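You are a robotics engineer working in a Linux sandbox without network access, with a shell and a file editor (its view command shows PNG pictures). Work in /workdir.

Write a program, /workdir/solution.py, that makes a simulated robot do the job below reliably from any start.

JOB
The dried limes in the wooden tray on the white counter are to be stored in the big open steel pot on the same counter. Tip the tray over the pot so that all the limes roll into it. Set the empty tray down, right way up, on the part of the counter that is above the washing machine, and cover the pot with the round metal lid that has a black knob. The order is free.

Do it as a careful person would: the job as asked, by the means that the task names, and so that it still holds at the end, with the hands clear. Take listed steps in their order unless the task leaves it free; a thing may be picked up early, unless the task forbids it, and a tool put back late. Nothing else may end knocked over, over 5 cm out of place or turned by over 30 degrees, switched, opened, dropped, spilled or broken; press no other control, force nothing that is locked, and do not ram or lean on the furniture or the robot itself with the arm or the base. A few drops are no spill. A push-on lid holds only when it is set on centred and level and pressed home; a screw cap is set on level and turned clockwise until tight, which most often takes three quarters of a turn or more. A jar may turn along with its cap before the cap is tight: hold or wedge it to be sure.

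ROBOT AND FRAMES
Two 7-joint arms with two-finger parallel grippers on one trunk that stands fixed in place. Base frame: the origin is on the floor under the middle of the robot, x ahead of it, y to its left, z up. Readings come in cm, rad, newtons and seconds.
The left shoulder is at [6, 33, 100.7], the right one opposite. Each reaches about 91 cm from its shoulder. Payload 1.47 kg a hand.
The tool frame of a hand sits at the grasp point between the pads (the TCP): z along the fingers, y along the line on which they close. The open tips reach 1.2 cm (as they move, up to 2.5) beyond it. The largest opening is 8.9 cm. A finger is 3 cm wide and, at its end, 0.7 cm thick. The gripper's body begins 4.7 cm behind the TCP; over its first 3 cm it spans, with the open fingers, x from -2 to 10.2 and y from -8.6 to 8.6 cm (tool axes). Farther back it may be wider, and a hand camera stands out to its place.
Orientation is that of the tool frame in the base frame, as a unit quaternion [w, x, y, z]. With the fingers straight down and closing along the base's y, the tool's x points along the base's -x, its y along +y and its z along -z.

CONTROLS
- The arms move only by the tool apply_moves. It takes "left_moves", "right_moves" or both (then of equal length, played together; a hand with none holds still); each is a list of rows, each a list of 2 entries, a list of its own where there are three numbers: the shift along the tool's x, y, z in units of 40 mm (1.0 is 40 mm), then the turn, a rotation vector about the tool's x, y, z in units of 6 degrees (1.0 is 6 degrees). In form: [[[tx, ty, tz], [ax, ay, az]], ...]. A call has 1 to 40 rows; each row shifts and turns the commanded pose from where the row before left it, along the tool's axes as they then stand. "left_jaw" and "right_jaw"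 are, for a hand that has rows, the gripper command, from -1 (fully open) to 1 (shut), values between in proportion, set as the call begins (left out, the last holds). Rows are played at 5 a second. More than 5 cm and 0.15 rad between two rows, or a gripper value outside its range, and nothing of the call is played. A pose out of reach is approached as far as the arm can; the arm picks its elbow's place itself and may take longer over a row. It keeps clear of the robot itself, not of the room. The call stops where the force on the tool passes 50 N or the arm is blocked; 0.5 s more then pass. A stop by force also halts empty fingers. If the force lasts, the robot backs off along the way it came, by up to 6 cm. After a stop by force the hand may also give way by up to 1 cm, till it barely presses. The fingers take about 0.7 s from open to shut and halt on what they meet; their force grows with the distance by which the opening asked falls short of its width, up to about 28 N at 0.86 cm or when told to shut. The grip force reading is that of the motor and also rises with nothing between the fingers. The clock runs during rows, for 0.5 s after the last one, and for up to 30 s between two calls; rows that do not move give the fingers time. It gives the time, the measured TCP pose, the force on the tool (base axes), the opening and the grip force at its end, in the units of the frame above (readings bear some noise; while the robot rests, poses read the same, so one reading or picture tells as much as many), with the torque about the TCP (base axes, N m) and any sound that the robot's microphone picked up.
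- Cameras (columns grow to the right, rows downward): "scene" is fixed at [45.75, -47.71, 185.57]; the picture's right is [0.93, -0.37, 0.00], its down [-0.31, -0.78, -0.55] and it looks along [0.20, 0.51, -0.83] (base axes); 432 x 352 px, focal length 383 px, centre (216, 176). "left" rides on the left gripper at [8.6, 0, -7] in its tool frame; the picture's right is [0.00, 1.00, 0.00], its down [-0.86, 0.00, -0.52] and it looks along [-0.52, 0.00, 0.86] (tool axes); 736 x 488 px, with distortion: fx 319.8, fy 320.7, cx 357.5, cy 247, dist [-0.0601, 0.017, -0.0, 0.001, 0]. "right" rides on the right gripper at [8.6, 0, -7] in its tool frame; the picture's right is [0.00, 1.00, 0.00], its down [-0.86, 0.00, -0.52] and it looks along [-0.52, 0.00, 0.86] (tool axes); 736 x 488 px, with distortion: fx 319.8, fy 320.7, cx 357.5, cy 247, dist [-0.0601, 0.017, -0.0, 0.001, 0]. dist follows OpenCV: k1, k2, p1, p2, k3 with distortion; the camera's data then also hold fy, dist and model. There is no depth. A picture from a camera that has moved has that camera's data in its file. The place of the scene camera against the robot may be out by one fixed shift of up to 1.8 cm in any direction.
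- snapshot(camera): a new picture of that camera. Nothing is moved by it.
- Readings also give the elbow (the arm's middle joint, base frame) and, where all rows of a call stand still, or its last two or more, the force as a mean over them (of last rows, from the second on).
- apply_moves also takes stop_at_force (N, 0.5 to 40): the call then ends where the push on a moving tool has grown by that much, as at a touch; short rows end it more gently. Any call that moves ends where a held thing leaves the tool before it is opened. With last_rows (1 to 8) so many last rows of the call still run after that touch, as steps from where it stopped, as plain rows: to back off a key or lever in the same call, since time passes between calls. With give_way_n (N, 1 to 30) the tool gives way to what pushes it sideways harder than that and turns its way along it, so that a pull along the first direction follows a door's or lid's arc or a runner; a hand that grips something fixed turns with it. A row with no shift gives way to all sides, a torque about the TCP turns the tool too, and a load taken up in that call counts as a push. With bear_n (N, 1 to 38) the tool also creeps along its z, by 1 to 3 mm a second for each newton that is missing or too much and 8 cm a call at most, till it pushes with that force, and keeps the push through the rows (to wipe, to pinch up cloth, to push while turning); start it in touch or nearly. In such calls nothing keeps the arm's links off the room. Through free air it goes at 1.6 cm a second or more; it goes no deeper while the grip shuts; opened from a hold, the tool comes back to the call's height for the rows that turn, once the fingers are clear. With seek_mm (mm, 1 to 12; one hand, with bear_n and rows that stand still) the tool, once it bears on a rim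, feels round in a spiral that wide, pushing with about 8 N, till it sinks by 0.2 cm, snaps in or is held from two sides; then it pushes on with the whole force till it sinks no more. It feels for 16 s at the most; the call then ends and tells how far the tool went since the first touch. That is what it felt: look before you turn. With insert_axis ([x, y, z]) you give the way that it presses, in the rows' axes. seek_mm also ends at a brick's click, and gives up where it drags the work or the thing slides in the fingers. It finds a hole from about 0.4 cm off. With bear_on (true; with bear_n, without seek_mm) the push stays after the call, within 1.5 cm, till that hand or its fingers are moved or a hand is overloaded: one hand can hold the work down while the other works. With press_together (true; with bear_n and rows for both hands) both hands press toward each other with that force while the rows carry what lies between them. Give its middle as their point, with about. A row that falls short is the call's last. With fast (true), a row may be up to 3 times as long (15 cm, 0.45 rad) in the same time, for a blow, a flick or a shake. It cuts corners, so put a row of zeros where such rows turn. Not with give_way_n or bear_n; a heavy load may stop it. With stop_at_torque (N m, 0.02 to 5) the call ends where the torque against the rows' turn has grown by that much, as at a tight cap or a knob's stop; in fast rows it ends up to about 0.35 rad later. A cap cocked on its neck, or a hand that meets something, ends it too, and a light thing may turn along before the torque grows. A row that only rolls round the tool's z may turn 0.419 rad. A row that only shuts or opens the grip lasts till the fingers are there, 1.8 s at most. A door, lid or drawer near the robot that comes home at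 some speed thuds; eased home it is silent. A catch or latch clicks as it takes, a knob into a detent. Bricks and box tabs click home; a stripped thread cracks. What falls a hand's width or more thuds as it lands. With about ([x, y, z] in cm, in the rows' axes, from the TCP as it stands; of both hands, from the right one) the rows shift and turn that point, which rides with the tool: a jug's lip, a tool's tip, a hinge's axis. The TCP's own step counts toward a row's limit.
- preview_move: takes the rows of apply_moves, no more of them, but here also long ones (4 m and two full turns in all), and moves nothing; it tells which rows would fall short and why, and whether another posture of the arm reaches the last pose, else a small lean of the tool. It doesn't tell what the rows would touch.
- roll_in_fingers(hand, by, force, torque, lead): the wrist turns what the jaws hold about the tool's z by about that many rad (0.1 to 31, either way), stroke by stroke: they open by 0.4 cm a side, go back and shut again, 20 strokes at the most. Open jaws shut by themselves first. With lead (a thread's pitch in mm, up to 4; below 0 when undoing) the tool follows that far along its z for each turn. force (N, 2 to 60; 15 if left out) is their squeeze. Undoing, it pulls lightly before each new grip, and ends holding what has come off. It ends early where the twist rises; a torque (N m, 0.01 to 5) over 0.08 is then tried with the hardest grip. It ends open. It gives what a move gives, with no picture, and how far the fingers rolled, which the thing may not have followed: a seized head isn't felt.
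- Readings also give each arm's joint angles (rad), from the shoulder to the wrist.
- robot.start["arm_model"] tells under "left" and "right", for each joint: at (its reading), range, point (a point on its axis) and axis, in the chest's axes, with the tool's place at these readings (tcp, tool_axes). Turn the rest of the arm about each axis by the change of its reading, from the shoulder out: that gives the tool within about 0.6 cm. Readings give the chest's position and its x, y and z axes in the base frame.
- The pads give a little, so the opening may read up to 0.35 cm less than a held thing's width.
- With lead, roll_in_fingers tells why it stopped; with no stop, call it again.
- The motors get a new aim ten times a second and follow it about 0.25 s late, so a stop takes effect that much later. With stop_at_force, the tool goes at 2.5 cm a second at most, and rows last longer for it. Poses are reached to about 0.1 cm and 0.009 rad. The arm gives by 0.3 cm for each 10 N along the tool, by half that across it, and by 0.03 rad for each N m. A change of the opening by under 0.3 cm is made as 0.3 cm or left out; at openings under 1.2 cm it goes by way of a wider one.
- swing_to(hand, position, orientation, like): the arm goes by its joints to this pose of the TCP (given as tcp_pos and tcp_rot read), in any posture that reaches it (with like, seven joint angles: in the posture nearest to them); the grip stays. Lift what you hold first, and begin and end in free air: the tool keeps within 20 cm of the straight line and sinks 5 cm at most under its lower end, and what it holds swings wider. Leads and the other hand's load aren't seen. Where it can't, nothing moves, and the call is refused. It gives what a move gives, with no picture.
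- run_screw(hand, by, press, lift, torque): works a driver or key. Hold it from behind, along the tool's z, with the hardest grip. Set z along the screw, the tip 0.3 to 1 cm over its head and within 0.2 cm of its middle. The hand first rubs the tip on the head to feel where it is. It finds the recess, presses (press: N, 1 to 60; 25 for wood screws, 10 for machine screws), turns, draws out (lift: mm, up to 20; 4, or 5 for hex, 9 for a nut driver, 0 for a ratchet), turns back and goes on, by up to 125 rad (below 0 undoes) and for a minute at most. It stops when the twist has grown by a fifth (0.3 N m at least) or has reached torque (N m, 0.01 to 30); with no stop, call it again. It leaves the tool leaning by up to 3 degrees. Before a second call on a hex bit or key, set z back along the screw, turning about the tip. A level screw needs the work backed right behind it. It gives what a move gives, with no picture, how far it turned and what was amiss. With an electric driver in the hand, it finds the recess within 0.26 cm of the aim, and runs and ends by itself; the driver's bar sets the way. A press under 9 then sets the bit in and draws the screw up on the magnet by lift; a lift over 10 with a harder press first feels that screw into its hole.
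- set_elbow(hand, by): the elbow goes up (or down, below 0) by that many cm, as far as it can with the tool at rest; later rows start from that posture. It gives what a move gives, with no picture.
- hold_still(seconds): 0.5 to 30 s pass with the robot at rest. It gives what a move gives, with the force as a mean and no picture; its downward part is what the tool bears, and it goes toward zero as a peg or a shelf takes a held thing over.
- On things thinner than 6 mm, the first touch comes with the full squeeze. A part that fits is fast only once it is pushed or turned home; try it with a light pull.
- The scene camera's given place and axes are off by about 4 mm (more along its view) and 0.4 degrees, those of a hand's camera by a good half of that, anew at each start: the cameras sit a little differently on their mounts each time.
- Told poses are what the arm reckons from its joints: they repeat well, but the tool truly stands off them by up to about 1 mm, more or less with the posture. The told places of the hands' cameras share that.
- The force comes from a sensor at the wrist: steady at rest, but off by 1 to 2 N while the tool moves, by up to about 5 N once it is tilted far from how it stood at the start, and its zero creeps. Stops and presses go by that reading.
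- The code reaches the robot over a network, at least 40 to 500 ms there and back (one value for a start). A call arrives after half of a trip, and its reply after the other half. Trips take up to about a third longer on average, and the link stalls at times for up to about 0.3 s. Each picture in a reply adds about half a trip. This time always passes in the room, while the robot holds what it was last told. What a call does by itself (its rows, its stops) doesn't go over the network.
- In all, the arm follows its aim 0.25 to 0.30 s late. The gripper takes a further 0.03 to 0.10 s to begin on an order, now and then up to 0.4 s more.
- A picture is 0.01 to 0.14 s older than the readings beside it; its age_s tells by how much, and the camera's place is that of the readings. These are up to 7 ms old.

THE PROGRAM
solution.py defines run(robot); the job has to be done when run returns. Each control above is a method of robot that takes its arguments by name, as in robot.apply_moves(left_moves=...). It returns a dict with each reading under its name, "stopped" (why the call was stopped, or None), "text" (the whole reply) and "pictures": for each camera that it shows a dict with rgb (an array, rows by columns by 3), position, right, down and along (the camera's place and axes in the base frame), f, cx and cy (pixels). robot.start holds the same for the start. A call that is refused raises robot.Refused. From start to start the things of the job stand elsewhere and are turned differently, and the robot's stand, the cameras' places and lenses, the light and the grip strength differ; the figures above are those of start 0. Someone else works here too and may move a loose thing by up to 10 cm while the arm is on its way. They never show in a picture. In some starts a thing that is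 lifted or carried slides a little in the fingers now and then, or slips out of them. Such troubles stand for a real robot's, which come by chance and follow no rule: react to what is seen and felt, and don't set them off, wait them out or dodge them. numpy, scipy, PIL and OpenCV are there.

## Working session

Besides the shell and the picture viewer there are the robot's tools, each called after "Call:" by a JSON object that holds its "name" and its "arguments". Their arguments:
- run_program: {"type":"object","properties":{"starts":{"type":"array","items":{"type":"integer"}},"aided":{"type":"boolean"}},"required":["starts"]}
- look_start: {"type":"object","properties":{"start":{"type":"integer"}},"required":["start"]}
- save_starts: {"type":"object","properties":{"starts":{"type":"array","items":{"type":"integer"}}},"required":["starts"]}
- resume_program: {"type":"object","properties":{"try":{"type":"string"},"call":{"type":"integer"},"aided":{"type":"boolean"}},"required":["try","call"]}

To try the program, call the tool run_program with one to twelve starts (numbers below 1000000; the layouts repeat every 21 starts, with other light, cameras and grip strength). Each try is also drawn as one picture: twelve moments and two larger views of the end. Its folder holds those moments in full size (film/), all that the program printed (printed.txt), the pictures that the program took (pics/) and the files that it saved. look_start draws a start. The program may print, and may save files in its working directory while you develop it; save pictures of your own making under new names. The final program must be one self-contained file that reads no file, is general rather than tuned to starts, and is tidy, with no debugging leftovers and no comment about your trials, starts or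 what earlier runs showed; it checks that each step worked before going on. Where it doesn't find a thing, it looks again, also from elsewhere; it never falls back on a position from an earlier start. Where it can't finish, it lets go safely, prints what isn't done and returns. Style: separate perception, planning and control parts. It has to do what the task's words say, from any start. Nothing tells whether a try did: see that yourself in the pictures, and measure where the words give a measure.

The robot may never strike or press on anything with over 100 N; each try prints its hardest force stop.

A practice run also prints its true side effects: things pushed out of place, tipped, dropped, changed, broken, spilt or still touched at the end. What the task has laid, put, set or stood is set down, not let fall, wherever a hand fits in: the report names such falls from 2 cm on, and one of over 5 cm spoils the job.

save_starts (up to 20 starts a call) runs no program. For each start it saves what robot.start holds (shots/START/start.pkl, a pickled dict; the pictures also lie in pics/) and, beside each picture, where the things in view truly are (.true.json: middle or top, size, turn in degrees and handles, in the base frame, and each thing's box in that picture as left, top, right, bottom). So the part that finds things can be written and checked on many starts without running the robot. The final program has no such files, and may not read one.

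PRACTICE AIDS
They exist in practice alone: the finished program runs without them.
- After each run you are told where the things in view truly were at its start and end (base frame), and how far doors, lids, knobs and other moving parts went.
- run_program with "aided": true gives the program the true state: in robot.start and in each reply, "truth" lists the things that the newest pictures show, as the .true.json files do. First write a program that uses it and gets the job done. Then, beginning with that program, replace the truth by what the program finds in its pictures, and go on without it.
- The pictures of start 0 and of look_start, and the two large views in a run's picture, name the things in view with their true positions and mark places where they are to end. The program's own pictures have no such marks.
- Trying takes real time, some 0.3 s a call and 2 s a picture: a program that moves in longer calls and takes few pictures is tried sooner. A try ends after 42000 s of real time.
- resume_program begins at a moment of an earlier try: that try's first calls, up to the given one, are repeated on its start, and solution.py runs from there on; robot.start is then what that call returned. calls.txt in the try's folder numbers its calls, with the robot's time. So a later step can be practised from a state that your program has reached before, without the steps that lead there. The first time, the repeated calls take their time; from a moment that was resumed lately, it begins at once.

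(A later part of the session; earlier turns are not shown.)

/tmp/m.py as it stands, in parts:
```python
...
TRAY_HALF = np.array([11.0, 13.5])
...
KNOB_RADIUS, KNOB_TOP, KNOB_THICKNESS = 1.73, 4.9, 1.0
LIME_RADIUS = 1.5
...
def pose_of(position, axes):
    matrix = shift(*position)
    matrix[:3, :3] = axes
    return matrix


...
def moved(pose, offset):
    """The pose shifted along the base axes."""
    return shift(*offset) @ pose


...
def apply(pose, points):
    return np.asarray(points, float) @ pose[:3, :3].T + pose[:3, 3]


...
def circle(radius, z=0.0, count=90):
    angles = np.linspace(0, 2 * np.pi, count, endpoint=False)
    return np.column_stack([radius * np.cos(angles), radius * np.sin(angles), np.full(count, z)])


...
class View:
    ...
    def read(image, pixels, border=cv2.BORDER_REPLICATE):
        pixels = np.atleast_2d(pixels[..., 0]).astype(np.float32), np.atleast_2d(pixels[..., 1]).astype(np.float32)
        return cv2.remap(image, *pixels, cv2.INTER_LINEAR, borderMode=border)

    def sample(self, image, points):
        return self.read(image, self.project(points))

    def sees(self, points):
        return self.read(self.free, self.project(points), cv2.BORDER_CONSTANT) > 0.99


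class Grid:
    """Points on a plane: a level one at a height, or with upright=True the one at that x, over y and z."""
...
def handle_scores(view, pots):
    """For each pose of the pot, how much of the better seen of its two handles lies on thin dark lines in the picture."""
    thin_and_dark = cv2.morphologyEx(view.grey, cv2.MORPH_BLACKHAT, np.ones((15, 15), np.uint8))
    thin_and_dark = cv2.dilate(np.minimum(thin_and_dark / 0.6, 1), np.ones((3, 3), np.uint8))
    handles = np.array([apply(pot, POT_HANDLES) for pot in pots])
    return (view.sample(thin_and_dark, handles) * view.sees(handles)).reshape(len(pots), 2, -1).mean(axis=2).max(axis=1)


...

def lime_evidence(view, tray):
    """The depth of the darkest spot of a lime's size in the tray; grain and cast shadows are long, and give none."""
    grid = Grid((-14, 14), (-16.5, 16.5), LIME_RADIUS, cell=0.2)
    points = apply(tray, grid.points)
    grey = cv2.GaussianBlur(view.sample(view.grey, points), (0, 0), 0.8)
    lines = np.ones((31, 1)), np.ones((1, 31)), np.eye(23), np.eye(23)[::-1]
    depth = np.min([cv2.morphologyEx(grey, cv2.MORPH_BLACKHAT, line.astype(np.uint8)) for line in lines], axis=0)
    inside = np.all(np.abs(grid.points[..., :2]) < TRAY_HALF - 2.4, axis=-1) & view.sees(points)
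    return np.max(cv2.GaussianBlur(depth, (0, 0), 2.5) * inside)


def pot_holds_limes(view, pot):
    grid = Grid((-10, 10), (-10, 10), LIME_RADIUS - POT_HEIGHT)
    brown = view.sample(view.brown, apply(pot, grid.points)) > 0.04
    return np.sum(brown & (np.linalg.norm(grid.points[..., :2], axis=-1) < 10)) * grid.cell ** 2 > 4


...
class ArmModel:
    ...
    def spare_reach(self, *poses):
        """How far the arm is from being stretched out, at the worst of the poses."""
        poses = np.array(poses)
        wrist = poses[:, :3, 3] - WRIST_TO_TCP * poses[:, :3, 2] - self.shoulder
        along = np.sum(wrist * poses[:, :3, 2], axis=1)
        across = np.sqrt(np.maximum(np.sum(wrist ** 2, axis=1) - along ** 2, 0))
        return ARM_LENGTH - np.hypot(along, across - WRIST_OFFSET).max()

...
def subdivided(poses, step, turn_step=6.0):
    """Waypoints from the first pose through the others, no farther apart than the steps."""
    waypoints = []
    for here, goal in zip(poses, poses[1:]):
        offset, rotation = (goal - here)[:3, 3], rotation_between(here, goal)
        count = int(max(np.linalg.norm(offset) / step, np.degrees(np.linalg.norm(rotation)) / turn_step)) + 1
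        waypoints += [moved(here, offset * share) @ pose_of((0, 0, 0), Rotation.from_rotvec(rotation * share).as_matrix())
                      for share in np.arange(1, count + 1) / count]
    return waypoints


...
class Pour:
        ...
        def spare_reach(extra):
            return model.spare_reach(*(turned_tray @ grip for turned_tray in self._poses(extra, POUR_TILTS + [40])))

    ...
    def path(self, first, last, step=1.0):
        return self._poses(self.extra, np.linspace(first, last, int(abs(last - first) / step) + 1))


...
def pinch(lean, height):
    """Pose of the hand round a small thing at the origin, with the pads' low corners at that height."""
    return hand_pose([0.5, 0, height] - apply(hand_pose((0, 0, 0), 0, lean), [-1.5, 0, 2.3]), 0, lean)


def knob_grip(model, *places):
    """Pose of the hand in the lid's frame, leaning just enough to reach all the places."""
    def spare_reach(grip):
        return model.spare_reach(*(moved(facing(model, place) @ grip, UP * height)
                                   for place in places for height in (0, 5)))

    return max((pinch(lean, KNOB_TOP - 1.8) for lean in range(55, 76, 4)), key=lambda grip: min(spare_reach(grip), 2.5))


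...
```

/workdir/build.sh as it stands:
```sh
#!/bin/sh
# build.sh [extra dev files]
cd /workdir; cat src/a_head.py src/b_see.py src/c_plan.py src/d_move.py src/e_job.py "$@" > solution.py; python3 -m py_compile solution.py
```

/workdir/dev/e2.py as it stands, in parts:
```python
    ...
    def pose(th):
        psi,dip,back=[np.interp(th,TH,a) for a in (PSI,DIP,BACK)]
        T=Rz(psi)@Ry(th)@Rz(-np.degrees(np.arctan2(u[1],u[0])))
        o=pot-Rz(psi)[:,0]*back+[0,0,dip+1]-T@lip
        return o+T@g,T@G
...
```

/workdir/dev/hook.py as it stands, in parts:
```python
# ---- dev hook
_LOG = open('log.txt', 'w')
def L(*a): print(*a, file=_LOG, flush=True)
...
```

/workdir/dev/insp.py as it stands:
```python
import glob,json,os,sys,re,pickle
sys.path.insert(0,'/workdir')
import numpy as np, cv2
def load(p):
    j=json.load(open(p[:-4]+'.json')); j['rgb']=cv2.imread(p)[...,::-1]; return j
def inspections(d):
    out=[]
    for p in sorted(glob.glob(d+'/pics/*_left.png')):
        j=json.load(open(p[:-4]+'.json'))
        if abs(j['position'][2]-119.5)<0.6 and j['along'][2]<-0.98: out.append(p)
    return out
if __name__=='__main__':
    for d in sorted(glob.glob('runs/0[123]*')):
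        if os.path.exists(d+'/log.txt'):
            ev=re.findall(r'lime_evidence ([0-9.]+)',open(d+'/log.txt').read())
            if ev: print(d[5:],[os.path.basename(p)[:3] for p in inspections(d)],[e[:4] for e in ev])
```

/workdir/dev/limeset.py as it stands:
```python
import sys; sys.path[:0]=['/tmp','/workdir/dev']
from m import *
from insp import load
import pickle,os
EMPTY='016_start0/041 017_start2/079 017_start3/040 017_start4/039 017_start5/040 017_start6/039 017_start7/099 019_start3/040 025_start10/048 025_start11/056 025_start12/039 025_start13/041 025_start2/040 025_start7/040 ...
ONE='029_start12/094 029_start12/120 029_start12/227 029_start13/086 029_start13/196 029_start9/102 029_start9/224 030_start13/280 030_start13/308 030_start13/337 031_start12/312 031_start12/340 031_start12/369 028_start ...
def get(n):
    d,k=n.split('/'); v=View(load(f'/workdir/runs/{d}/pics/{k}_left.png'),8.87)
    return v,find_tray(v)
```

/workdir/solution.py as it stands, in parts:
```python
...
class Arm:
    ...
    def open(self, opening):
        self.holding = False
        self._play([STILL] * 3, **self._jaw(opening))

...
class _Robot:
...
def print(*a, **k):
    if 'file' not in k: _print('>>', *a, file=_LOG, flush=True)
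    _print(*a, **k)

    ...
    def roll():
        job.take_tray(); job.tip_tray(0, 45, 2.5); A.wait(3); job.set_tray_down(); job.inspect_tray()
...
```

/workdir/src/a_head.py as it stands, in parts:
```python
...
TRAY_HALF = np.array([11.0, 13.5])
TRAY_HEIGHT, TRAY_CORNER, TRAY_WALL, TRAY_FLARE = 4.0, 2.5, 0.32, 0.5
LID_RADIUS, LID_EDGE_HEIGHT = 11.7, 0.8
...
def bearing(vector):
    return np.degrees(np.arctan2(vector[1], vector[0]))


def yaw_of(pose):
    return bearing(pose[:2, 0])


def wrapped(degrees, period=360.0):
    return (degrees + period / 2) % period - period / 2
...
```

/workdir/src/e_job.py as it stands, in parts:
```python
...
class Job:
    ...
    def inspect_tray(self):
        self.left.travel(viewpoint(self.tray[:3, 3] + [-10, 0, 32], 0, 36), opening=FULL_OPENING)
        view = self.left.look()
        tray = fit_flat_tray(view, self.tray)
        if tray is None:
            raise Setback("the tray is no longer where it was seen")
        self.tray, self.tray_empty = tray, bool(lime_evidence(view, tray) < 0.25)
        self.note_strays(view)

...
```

```bash
cd /workdir; python3 - <<'E'
import re
p='src/b_see.py'; s=open(p).read()
a=s.index('def lime_evidence'); b=s.index('def pot_holds_limes')
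s=s[:a]+'''def lime_evidence(view, tray):
    """How clearly a closed outline of a lime's size shows in the tray; the edges of grain and shadows are open."""
    grid = Grid((-14, 14), (-16.5, 16.5), LIME_RADIUS, cell=0.15)
    points = apply(tray, grid.points)
    slope_x, slope_y = np.gradient(cv2.GaussianBlur(view.sample(view.grey, points), (0, 0), 0.7), grid.cell)
    radii = np.linspace(0.6, 1.4, 9) * LIME_RADIUS / grid.cell
    sides = []
    for x, y, _ in circle(1.0, count=16):
        edge = np.abs(slope_x * x + slope_y * y) - 0.6 * np.abs(slope_y * x - slope_x * y)
        sides.append(np.max([np.roll(edge, (-round(r * x), -round(r * y)), axis=(0, 1)) for r in radii], axis=0))
    weakest_sides = np.sort(sides, axis=0)[:4].mean(axis=0).astype(np.float32)
    inside = np.all(np.abs(grid.points[..., :2]) < TRAY_HALF - 1.6, axis=-1) & view.sees(points)
    return np.max(cv2.GaussianBlur(weakest_sides, (0, 0), 1.0) * inside)


'''+s[b:]
s=s.replace('''    """For each pose of the pot, how much of the better seen of its two handles lies on thin dark lines in the picture."""''','''    """For each pose of the pot, how much of the better seen of its handles lies on thin dark lines."""''')
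s=s.replace('''    return (view.sample(thin_and_dark, handles) * view.sees(handles)).reshape(len(pots), 2, -1).mean(axis=2).max(axis=1)''','''    on_lines = view.sample(thin_and_dark, handles) * view.sees(handles)
    return on_lines.reshape(len(pots), 2, -1).mean(axis=2).max(axis=1)''')
open(p,'w').write(s)
p='src/c_plan.py'; s=open(p).read()
s=s.replace('''        waypoints += [moved(here, offset * share) @ pose_of((0, 0, 0), Rotation.from_rotvec(rotation * share).as_matrix())
                      for share in np.arange(1, count + 1) / count]
''','''        for share in np.arange(1, count + 1) / count:
            axes = here[:3, :3] @ Rotation.from_rotvec(rotation * share).as_matrix()
            waypoints.append(pose_of(here[:3, 3] + offset * share, axes))
''')
s=s.replace('''    return max((pinch(lean, KNOB_TOP - 1.8) for lean in range(55, 76, 4)), key=lambda grip: min(spare_reach(grip), 2.5))''','''    grips = (pinch(lean, KNOB_TOP - 1.8) for lean in range(55, 76, 4))
    return max(grips, key=lambda grip: min(spare_reach(grip), 2.5))''')
open(p,'w').write(s)
p='src/e_job.py'; s=open(p).read()
s=s.replace('lime_evidence(view, tray) < 0.25','lime_evidence(view, tray) < 0.29')
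open(p,'w').write(s)
E
cat src/a_head.py src/b_see.py src/c_plan.py > /tmp/m.py; cat > /tmp/t.py <<'E'
import sys; sys.path[:0]=['/workdir/dev']
from limeset import *
ONE.remove('029_start12/094'); EMPTY.append('029_start12/094')
for S in ONE,EMPTY: print([round(float(lime_evidence(*get(n))),2) for n in S])
E
python3 /tmp/t.py; ./build.sh; awk 'length>120{print FILENAME": "FNR}' solution.py; python3 -m pyflakes solution.py; python3 - <<'E'
import re
s=open('/workdir/solution.py').read()
for n in set(re.findall(r'^(?:def |class )(\w+)|^\s+def (\w+)',s,re.M)):
    n=n[0] or n[1]
    if len(re.findall(r'\b'+n+r'\b',s))<2: print('unused',n)
for n in set(re.findall(r'\b[A-Z][A-Z_]{2,}\b',s)):
    if len(re.findall(r'\b'+n+r'\b',s))<2: print('once',n)
E
```

```text
[0.41, 1.07, 0.46, 0.74, 0.43, 1.04, 0.4, 0.62, 0.63, 0.41, 0.36, 0.44, 1.01, 0.99]
[0.12, 0.14, 0.13, 0.19, 0.19, 0.13, 0.14, 0.11, 0.19, 0.15, 0.15, 0.11, 0.12, 0.17, 0.14, 0.12, 0.21, 0.17, 0.18, 0.15, 0.2, 0.11, 0.17, 0.13]
unused yaw_of
unused run
once BORDER_REPLICATE
once INTER_LINEAR
once TRAY_WALL
once MORPH_BLACKHAT
once MORPH_ELLIPSE
once MORPH_CLOSE
once CC_STAT_AREA
once MORPH_OPEN
python3.13: No module named pyflakes
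```

```bash
cd /workdir; python3 - <<'E'
p='src/a_head.py'; s=open(p).read()
s=s.replace('TRAY_HEIGHT, TRAY_CORNER, TRAY_WALL, TRAY_FLARE = 4.0, 2.5, 0.32, 0.5','TRAY_HEIGHT, TRAY_CORNER, TRAY_FLARE = 4.0, 2.5, 0.5')
s=s.replace('''def yaw_of(pose):
    return bearing(pose[:2, 0])


''','')
open(p,'w').write(s)
p='dev/hook.py'; s=open(p).read()
s=s.replace("_LOG = open","def yaw_of(pose): return bearing(pose[:2, 0])\n_LOG = open")
open(p,'w').write(s)
E
./build.sh dev/hook.py
```

```text
(no output)
```

Call:
{"name": "run_program", "arguments": {"starts": [15,17,18,19,20,21,22,23,24,25,26,27]}}

```text
start 15: the program ran to its end; ended at 122 s after 54 calls; force stops 0; side effects: none; picture: runs/032_start15/film.png
truly, at the start (base frame, cm): dried lime tray middle [71.0, 33.0, 89.5], turned 0.0 degrees; festive pot middle [77.0, 5.0, 94.0], turned 0.0 degrees; dried lime middle [78.0, 41.8, 89.0], turned 179.0 degrees; dried lime middle [69.0, 41.3, 88.8], turned 74.0 degrees; dried lime middle [63.6, 43.0, 89.1], turned -167.0 degrees; dried lime middle [73.8, 36.8, 89.1], turned 144.0 degrees; dried lime middle [69.6, 36.4, 88.8], turned -17.0 degrees; dried lime middle [64.3, 38.9, 88.8], turned 133.0 degrees; dried lime middle [78.0, 32.5, 89.3], turned 171.0 degrees; dried lime middle [73.8, 33.3, 89.1], turned -108.0 degrees; dried lime middle [69.0, 33.1, 89.3], turned -174.0 degrees; dried lime middle [63.7, 32.1, 88.9], turned 157.0 degrees; dried lime middle [77.7, 28.2, 89.3], turned -6.0 degrees; dried lime middle [72.1, 28.4, 88.9], turned -91.0 degrees; dried lime middle [69.6, 28.4, 88.8], turned -140.0 degrees; dried lime middle [64.2, 29.2, 88.9], turned -179.0 degrees
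truly, at the end (base frame, cm): dried lime tray middle [73.7, 29.4, 89.5], turned 90.0 degrees; festive pot middle [77.0, 5.0, 94.0], turned 0.0 degrees; counter above the washer top [79.0, 13.0, 87.5], turned 0.0 degrees; festive pot lid middle [76.8, 5.2, 102.9], turned -171.0 degrees; washer power button middle [53.5, -18.5, 78.5], slid to -0.0 (shut 0.0, open 0.3)
truly, parts that move: washer power button slides from 0 (shut) to 3 (open) mm: -0 at the start, -0 to -0 on the way, -0 at the end
Done.

start 17: the program ran to its end; ended at 128 s after 55 calls; force stops 0; side effects: none; picture: runs/032_start17/film.png
truly, at the start (base frame, cm): dried lime tray middle [76.0, 33.0, 89.5], turned 0.0 degrees; festive pot middle [82.0, 5.0, 94.0], turned 0.0 degrees; dried lime middle [83.0, 41.8, 89.0], turned 179.0 degrees; dried lime middle [74.0, 41.3, 88.8], turned 74.0 degrees; dried lime middle [68.6, 43.0, 89.1], turned -167.0 degrees; dried lime middle [78.8, 36.8, 89.1], turned 144.0 degrees; dried lime middle [74.6, 36.4, 88.8], turned -17.0 degrees; dried lime middle [69.3, 38.9, 88.8], turned 133.0 degrees; dried lime middle [83.0, 32.5, 89.3], turned 171.0 degrees; dried lime middle [78.8, 33.3, 89.1], turned -108.0 degrees; dried lime middle [74.0, 33.1, 89.3], turned -174.0 degrees; dried lime middle [68.7, 32.1, 88.9], turned 157.0 degrees; dried lime middle [82.7, 28.2, 89.3], turned -6.0 degrees; dried lime middle [77.1, 28.4, 88.9], turned -91.0 degrees; dried lime middle [74.6, 28.4, 88.8], turned -140.0 degrees; dried lime middle [69.2, 29.2, 88.9], turned -179.0 degrees
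truly, at the end (base frame, cm): dried lime tray middle [78.7, 29.1, 89.5], turned 90.0 degrees; festive pot middle [82.0, 5.0, 94.0], turned 0.0 degrees; festive pot lid middle [81.8, 4.8, 102.9], turned -164.0 degrees; washer power button middle [58.5, -18.5, 78.5], slid to -0.0 (shut 0.0, open 0.3)
truly, parts that move: washer power button slides from 0 (shut) to 3 (open) mm: -0 at the start, -0 to -0 on the way, -0 at the end
Done.

start 18: the program ran to its end; ended at 123 s after 54 calls; force stops 0; side effects: none; picture: runs/032_start18/film.png
truly, at the start (base frame, cm): dried lime tray middle [71.0, 33.0, 89.5], turned 0.0 degrees; festive pot middle [77.0, 5.0, 94.0], turned 0.0 degrees; dried lime middle [78.0, 41.8, 89.0], turned 179.0 degrees; dried lime middle [69.0, 41.3, 88.8], turned 74.0 degrees; dried lime middle [63.6, 43.0, 89.1], turned -167.0 degrees; dried lime middle [73.8, 36.8, 89.1], turned 144.0 degrees; dried lime middle [69.6, 36.4, 88.8], turned -17.0 degrees; dried lime middle [64.3, 38.9, 88.8], turned 133.0 degrees; dried lime middle [78.0, 32.5, 89.3], turned 171.0 degrees; dried lime middle [73.8, 33.3, 89.1], turned -108.0 degrees; dried lime middle [69.0, 33.1, 89.3], turned -174.0 degrees; dried lime middle [63.7, 32.1, 88.9], turned 157.0 degrees; dried lime middle [77.7, 28.2, 89.3], turned -6.0 degrees; dried lime middle [72.1, 28.4, 88.9], turned -91.0 degrees; dried lime middle [69.6, 28.4, 88.8], turned -140.0 degrees; dried lime middle [64.2, 29.2, 88.9], turned -179.0 degrees
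truly, at the end (base frame, cm): dried lime tray middle [74.6, 29.6, 89.5], turned 90.0 degrees; festive pot middle [77.0, 5.0, 94.0], turned 0.0 degrees; counter above the washer top [79.0, 13.0, 87.5], turned 0.0 degrees; festive pot lid middle [77.1, 5.0, 102.9], turned -169.0 degrees; washer power button middle [53.5, -18.5, 78.5], slid to -0.0 (shut 0.0, open 0.3); washer programme dial middle [52.1, -10.2, 76.1], turned to 0.0 degrees (shut 0.0, open 240.0)
truly, parts that move: washer power button slides from 0 (shut) to 3 (open) mm: -0 at the start, -0 to -0 on the way, -0 at the end; washer programme dial turns from 0 (shut) to 240 (open) degrees: 0 at the start, 0 to 0 on the way, 0 at the end
Done.

start 19: the program ran to its end; ended at 118 s after 55 calls; force stops 0; side effects: none; picture: runs/032_start19/film.png
truly, at the start (base frame, cm): dried lime tray middle [71.0, 33.0, 89.5], turned 0.0 degrees; festive pot middle [77.0, 5.0, 94.0], turned 0.0 degrees; dried lime middle [78.0, 41.8, 89.0], turned 179.0 degrees; dried lime middle [69.0, 41.3, 88.8], turned 74.0 degrees; dried lime middle [63.6, 43.0, 89.1], turned -167.0 degrees; dried lime middle [73.8, 36.8, 89.1], turned 144.0 degrees; dried lime middle [69.6, 36.4, 88.8], turned -17.0 degrees; dried lime middle [64.3, 38.9, 88.8], turned 133.0 degrees; dried lime middle [78.0, 32.5, 89.3], turned 171.0 degrees; dried lime middle [73.8, 33.3, 89.1], turned -108.0 degrees; dried lime middle [69.0, 33.1, 89.3], turned -174.0 degrees; dried lime middle [63.7, 32.1, 88.9], turned 157.0 degrees; dried lime middle [77.7, 28.2, 89.3], turned -6.0 degrees; dried lime middle [72.1, 28.4, 88.9], turned -91.0 degrees; dried lime middle [69.6, 28.4, 88.8], turned -140.0 degrees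; dried lime middle [64.2, 29.2, 88.9], turned -179.0 degrees
truly, at the end (base frame, cm): dried lime tray middle [73.8, 29.1, 89.5], turned 91.0 degrees; festive pot middle [77.0, 5.0, 94.0], turned 0.0 degrees; festive pot lid middle [77.0, 4.9, 102.9], turned 8.0 degrees; washer power button middle [53.5, -18.5, 78.5], slid to -0.0 (shut 0.0, open 0.3)
truly, parts that move: washer power button slides from 0 (shut) to 3 (open) mm: -0 at the start, -0 to -0 on the way, -0 at the end
Done.

start 20: the program ran to its end; ended at 127 s after 55 calls; force stops 0; side effects: none; picture: runs/032_start20/film.png
truly, at the start (base frame, cm): dried lime tray middle [76.0, 33.0, 89.5], turned 0.0 degrees; festive pot middle [82.0, 5.0, 94.0], turned 0.0 degrees; dried lime middle [83.0, 41.8, 89.0], turned 179.0 degrees; dried lime middle [74.0, 41.3, 88.8], turned 74.0 degrees; dried lime middle [68.6, 43.0, 89.1], turned -167.0 degrees; dried lime middle [78.8, 36.8, 89.1], turned 144.0 degrees; dried lime middle [74.6, 36.4, 88.8], turned -17.0 degrees; dried lime middle [69.3, 38.9, 88.8], turned 133.0 degrees; dried lime middle [83.0, 32.5, 89.3], turned 171.0 degrees; dried lime middle [78.8, 33.3, 89.1], turned -108.0 degrees; dried lime middle [74.0, 33.1, 89.3], turned -174.0 degrees; dried lime middle [68.7, 32.1, 88.9], turned 157.0 degrees; dried lime middle [82.7, 28.2, 89.3], turned -6.0 degrees; dried lime middle [77.1, 28.4, 88.9], turned -91.0 degrees; dried lime middle [74.6, 28.4, 88.8], turned -140.0 degrees; dried lime middle [69.2, 29.2, 88.9], turned -179.0 degrees
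truly, at the end (base frame, cm): dried lime tray middle [78.7, 29.5, 89.5], turned 90.0 degrees; festive pot middle [82.0, 5.0, 94.0], turned 0.0 degrees; festive pot lid middle [82.0, 5.2, 102.9], turned 90.0 degrees; washer power button middle [58.5, -18.5, 78.5], slid to -0.0 (shut 0.0, open 0.3)
truly, parts that move: washer power button slides from 0 (shut) to 3 (open) mm: -0 at the start, -0 to -0 on the way, -0 at the end
Done.

start 21: the program ran to its end; ended at 128 s after 55 calls; force stops 0; side effects: none; picture: runs/032_start21/film.png
truly, at the start (base frame, cm): dried lime tray middle [76.0, 33.0, 89.5], turned 0.0 degrees; festive pot middle [82.0, 5.0, 94.0], turned 0.0 degrees; dried lime middle [83.0, 41.8, 89.0], turned 179.0 degrees; dried lime middle [74.0, 41.3, 88.8], turned 74.0 degrees; dried lime middle [68.6, 43.0, 89.1], turned -167.0 degrees; dried lime middle [78.8, 36.8, 89.1], turned 144.0 degrees; dried lime middle [74.6, 36.4, 88.8], turned -17.0 degrees; dried lime middle [69.3, 38.9, 88.8], turned 133.0 degrees; dried lime middle [83.0, 32.5, 89.3], turned 171.0 degrees; dried lime middle [78.8, 33.3, 89.1], turned -108.0 degrees; dried lime middle [74.0, 33.1, 89.3], turned -174.0 degrees; dried lime middle [68.7, 32.1, 88.9], turned 157.0 degrees; dried lime middle [82.7, 28.2, 89.3], turned -6.0 degrees; dried lime middle [77.1, 28.4, 88.9], turned -91.0 degrees; dried lime middle [74.6, 28.4, 88.8], turned -140.0 degrees; dried lime middle [69.2, 29.2, 88.9], turned -179.0 degrees
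truly, at the end (base frame, cm): dried lime tray middle [77.8, 29.4, 89.5], turned 90.0 degrees; festive pot middle [82.0, 5.0, 94.0], turned 0.0 degrees; festive pot lid middle [82.0, 4.7, 102.9], turned -168.0 degrees; washer power button middle [58.5, -18.5, 78.5], slid to -0.0 (shut 0.0, open 0.3)
truly, parts that move: washer power button slides from 0 (shut) to 3 (open) mm: -0 at the start, -0 to -0 on the way, -0 at the end
Done.

start 22: the program ran to its end; ended at 118 s after 54 calls; force stops 0; side effects: none; picture: runs/032_start22/film.png
truly, at the start (base frame, cm): dried lime tray middle [71.0, 33.0, 89.5], turned 0.0 degrees; festive pot middle [77.0, 5.0, 94.0], turned 0.0 degrees; dried lime middle [78.0, 41.8, 89.0], turned 179.0 degrees; dried lime middle [69.0, 41.3, 88.8], turned 74.0 degrees; dried lime middle [63.6, 43.0, 89.1], turned -167.0 degrees; dried lime middle [73.8, 36.8, 89.1], turned 144.0 degrees; dried lime middle [69.6, 36.4, 88.8], turned -17.0 degrees; dried lime middle [64.3, 38.9, 88.8], turned 133.0 degrees; dried lime middle [78.0, 32.5, 89.3], turned 171.0 degrees; dried lime middle [73.8, 33.3, 89.1], turned -108.0 degrees; dried lime middle [69.0, 33.1, 89.3], turned -174.0 degrees; dried lime middle [63.7, 32.1, 88.9], turned 157.0 degrees; dried lime middle [77.7, 28.2, 89.3], turned -6.0 degrees; dried lime middle [72.1, 28.4, 88.9], turned -91.0 degrees; dried lime middle [69.6, 28.4, 88.8], turned -140.0 degrees; dried lime middle [64.2, 29.2, 88.9], turned -179.0 degrees
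truly, at the end (base frame, cm): dried lime tray middle [73.6, 29.5, 89.5], turned 90.0 degrees; festive pot middle [77.0, 5.0, 94.0], turned 0.0 degrees; festive pot lid middle [76.8, 5.1, 102.9], turned 6.0 degrees; boiler reset button middle [81.2, -5.4, 146.4], slid to -0.0 (shut 0.0, open 0.3); washer power button middle [53.5, -18.5, 78.5], slid to -0.0 (shut 0.0, open 0.3); boiler radiator heat knob middle [80.2, -6.1, 150.6], turned to 90.0 degrees (shut 0.0, open 180.0)
truly, parts that move: boiler reset button slides from 0 (shut) to 3 (open) mm: -0 at the start, -0 to -0 on the way, -0 at the end; washer power button slides from 0 (shut) to 3 (open) mm: -0 at the start, -0 to -0 on the way, -0 at the end; boiler radiator heat knob turns from 0 (shut) to 180 (open) degrees: 90 at the start, 90 to 90 on the way, 90 at the end
Done.

start 23: the program ran to its end; ended at 119 s after 55 calls; force stops 0; side effects: none; picture: runs/032_start23/film.png
truly, at the start (base frame, cm): dried lime tray middle [76.0, 33.0, 89.5], turned 0.0 degrees; festive pot middle [82.0, 5.0, 94.0], turned 0.0 degrees; dried lime middle [83.0, 41.8, 89.0], turned 179.0 degrees; dried lime middle [74.0, 41.3, 88.8], turned 74.0 degrees; dried lime middle [68.6, 43.0, 89.1], turned -167.0 degrees; dried lime middle [78.8, 36.8, 89.1], turned 144.0 degrees; dried lime middle [74.6, 36.4, 88.8], turned -17.0 degrees; dried lime middle [69.3, 38.9, 88.8], turned 133.0 degrees; dried lime middle [83.0, 32.5, 89.3], turned 171.0 degrees; dried lime middle [78.8, 33.3, 89.1], turned -108.0 degrees; dried lime middle [74.0, 33.1, 89.3], turned -174.0 degrees; dried lime middle [68.7, 32.1, 88.9], turned 157.0 degrees; dried lime middle [82.7, 28.2, 89.3], turned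 -6.0 degrees; dried lime middle [77.1, 28.4, 88.9], turned -91.0 degrees; dried lime middle [74.6, 28.4, 88.8], turned -140.0 degrees; dried lime middle [69.2, 29.2, 88.9], turned -179.0 degrees
truly, at the end (base frame, cm): dried lime tray middle [78.6, 29.7, 89.5], turned 90.0 degrees; festive pot middle [82.0, 5.0, 94.0], turned 0.0 degrees; festive pot lid middle [82.0, 4.8, 102.9], turned 92.0 degrees; washer power button middle [58.5, -18.5, 78.5], slid to -0.0 (shut 0.0, open 0.3)
truly, parts that move: washer power button slides from 0 (shut) to 3 (open) mm: -0 at the start, -0 to -0 on the way, -0 at the end
Done.

start 24: the program ran to its end; ended at 138 s after 56 calls; force stops 0; side effects: none; picture: runs/032_start24/film.png
truly, at the start (base frame, cm): dried lime tray middle [71.0, 28.0, 89.5], turned 0.0 degrees; festive pot middle [77.0, 0.0, 94.0], turned 0.0 degrees; dried lime middle [78.0, 36.8, 89.0], turned 179.0 degrees; dried lime middle [69.0, 36.3, 88.8], turned 74.0 degrees; dried lime middle [63.6, 38.0, 89.1], turned -167.0 degrees; dried lime middle [73.8, 31.8, 89.1], turned 144.0 degrees; dried lime middle [69.6, 31.4, 88.8], turned -17.0 degrees; dried lime middle [64.3, 33.9, 88.8], turned 133.0 degrees; dried lime middle [78.0, 27.5, 89.3], turned 171.0 degrees; dried lime middle [73.8, 28.3, 89.1], turned -108.0 degrees; dried lime middle [69.0, 28.1, 89.3], turned -174.0 degrees; dried lime middle [63.7, 27.1, 88.9], turned 157.0 degrees; dried lime middle [77.7, 23.2, 89.3], turned -6.0 degrees; dried lime middle [72.1, 23.4, 88.9], turned -91.0 degrees; dried lime middle [69.6, 23.4, 88.8], turned -140.0 degrees; dried lime middle [64.2, 24.2, 88.9], turned -179.0 degrees
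truly, at the end (base frame, cm): dried lime tray middle [72.8, 23.4, 89.5], turned 90.0 degrees; festive pot middle [77.0, 0.0, 94.0], turned 0.0 degrees; festive pot lid middle [77.1, 0.1, 102.9], turned -165.0 degrees; boiler reset button middle [81.2, -10.4, 146.4], slid to -0.0 (shut 0.0, open 0.3); boiler radiator heat knob middle [80.2, -11.1, 150.6], turned to 90.0 degrees (shut 0.0, open 180.0); washer power button middle [53.5, -23.5, 78.5], slid to -0.0 (shut 0.0, open 0.3); boiler tap heat knob middle [80.2, -6.5, 150.6], turned to 90.0 degrees (shut 0.0, open 180.0); boiler season knob middle [80.2, -1.9, 150.6], turned to 60.0 degrees (shut 0.0, open 120.0); washer programme dial middle [52.1, -15.2, 76.1], turned to 0.0 degrees (shut 0.0, open 240.0)
truly, parts that move: boiler reset button slides from 0 (shut) to 3 (open) mm: -0 at the start, -0 to -0 on the way, -0 at the end; boiler radiator heat knob turns from 0 (shut) to 180 (open) degrees: 90 at the start, 90 to 90 on the way, 90 at the end; washer power button slides from 0 (shut) to 3 (open) mm: -0 at the start, -0 to -0 on the way, -0 at the end; boiler tap heat knob turns from 0 (shut) to 180 (open) degrees: 90 at the start, 90 to 90 on the way, 90 at the end; boiler season knob turns from 0 (shut) to 120 (open) degrees: 60 at the start, 60 to 60 on the way, 60 at the end; washer programme dial turns from 0 (shut) to 240 (open) degrees: 0 at the start, 0 to 0 on the way, 0 at the end
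Done.

start 25: the program ran to its end; ended at 126 s after 55 calls; force stops 0; side effects: none; picture: runs/032_start25/film.png
truly, at the start (base frame, cm): dried lime tray middle [71.0, 28.0, 89.5], turned 0.0 degrees; festive pot middle [77.0, 0.0, 94.0], turned 0.0 degrees; dried lime middle [78.0, 36.8, 89.0], turned 179.0 degrees; dried lime middle [69.0, 36.3, 88.8], turned 74.0 degrees; dried lime middle [63.6, 38.0, 89.1], turned -167.0 degrees; dried lime middle [73.8, 31.8, 89.1], turned 144.0 degrees; dried lime middle [69.6, 31.4, 88.8], turned -17.0 degrees; dried lime middle [64.3, 33.9, 88.8], turned 133.0 degrees; dried lime middle [78.0, 27.5, 89.3], turned 171.0 degrees; dried lime middle [73.8, 28.3, 89.1], turned -108.0 degrees; dried lime middle [69.0, 28.1, 89.3], turned -174.0 degrees; dried lime middle [63.7, 27.1, 88.9], turned 157.0 degrees; dried lime middle [77.7, 23.2, 89.3], turned -6.0 degrees; dried lime middle [72.1, 23.4, 88.9], turned -91.0 degrees; dried lime middle [69.6, 23.4, 88.8], turned -140.0 degrees; dried lime middle [64.2, 24.2, 88.9], turned -179.0 degrees
truly, at the end (base frame, cm): dried lime tray middle [74.8, 24.8, 89.5], turned 90.0 degrees; festive pot middle [77.0, 0.0, 94.0], turned 0.0 degrees; festive pot lid middle [77.0, 0.2, 102.9], turned -66.0 degrees; washer power button middle [53.5, -23.5, 78.5], slid to -0.0 (shut 0.0, open 0.3); boiler season knob middle [80.2, -1.9, 150.6], turned to 60.0 degrees (shut 0.0, open 120.0)
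truly, parts that move: washer power button slides from 0 (shut) to 3 (open) mm: -0 at the start, -0 to -0 on the way, -0 at the end; boiler season knob turns from 0 (shut) to 120 (open) degrees: 60 at the start, 60 to 60 on the way, 60 at the end
Done.

start 26: the program ran to its end; ended at 113 s after 55 calls; force stops 0; side effects: none; picture: runs/032_start26/film.png
truly, at the start (base frame, cm): dried lime tray middle [71.0, 33.0, 89.5], turned 0.0 degrees; festive pot middle [77.0, 5.0, 94.0], turned 0.0 degrees; dried lime middle [78.0, 41.8, 89.0], turned 179.0 degrees; dried lime middle [69.0, 41.3, 88.8], turned 74.0 degrees; dried lime middle [63.6, 43.0, 89.1], turned -167.0 degrees; dried lime middle [73.8, 36.8, 89.1], turned 144.0 degrees; dried lime middle [69.6, 36.4, 88.8], turned -17.0 degrees; dried lime middle [64.3, 38.9, 88.8], turned 133.0 degrees; dried lime middle [78.0, 32.5, 89.3], turned 171.0 degrees; dried lime middle [73.8, 33.3, 89.1], turned -108.0 degrees; dried lime middle [69.0, 33.1, 89.3], turned -174.0 degrees; dried lime middle [63.7, 32.1, 88.9], turned 157.0 degrees; dried lime middle [77.7, 28.2, 89.3], turned -6.0 degrees; dried lime middle [72.1, 28.4, 88.9], turned -91.0 degrees; dried lime middle [69.6, 28.4, 88.8], turned -140.0 degrees; dried lime middle [64.2, 29.2, 88.9], turned -179.0 degrees
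truly, at the end (base frame, cm): dried lime tray middle [73.9, 30.0, 89.5], turned 90.0 degrees; festive pot middle [77.0, 5.0, 94.0], turned 0.0 degrees; festive pot lid middle [77.0, 4.9, 102.9], turned -77.0 degrees; washer power button middle [53.5, -18.5, 78.5], slid to -0.0 (shut 0.0, open 0.3)
truly, parts that move: washer power button slides from 0 (shut) to 3 (open) mm: -0 at the start, -0 to -0 on the way, -0 at the end
Done.

start 27: the program ran to its end; ended at 135 s after 55 calls; force stops 0; side effects: none; picture: runs/032_start27/film.png
truly, at the start (base frame, cm): dried lime tray middle [71.0, 38.0, 89.5], turned 0.0 degrees; festive pot middle [77.0, 10.0, 94.0], turned 0.0 degrees; dried lime middle [78.0, 46.8, 89.0], turned 179.0 degrees; dried lime middle [69.0, 46.3, 88.8], turned 74.0 degrees; dried lime middle [63.6, 48.0, 89.1], turned -167.0 degrees; dried lime middle [73.8, 41.8, 89.1], turned 144.0 degrees; dried lime middle [69.6, 41.4, 88.8], turned -17.0 degrees; dried lime middle [64.3, 43.9, 88.8], turned 133.0 degrees; dried lime middle [78.0, 37.5, 89.3], turned 171.0 degrees; dried lime middle [73.8, 38.3, 89.1], turned -108.0 degrees; dried lime middle [69.0, 38.1, 89.3], turned -174.0 degrees; dried lime middle [63.7, 37.1, 88.9], turned 157.0 degrees; dried lime middle [77.7, 33.2, 89.3], turned -6.0 degrees; dried lime middle [72.1, 33.4, 88.9], turned -91.0 degrees; dried lime middle [69.6, 33.4, 88.8], turned -140.0 degrees; dried lime middle [64.2, 34.2, 88.9], turned -179.0 degrees
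truly, at the end (base frame, cm): dried lime tray middle [73.7, 34.0, 89.5], turned 90.0 degrees; festive pot middle [77.0, 10.0, 94.0], turned 0.0 degrees; counter above the washer top [79.0, 18.0, 87.5], turned 0.0 degrees; festive pot lid middle [76.7, 10.2, 102.9], turned -164.0 degrees; washer power button middle [53.5, -13.5, 78.5], slid to -0.0 (shut 0.0, open 0.3)
truly, parts that move: washer power button slides from 0 (shut) to 3 (open) mm: -0 at the start, -0 to -0 on the way, -0 at the end
Done.
```

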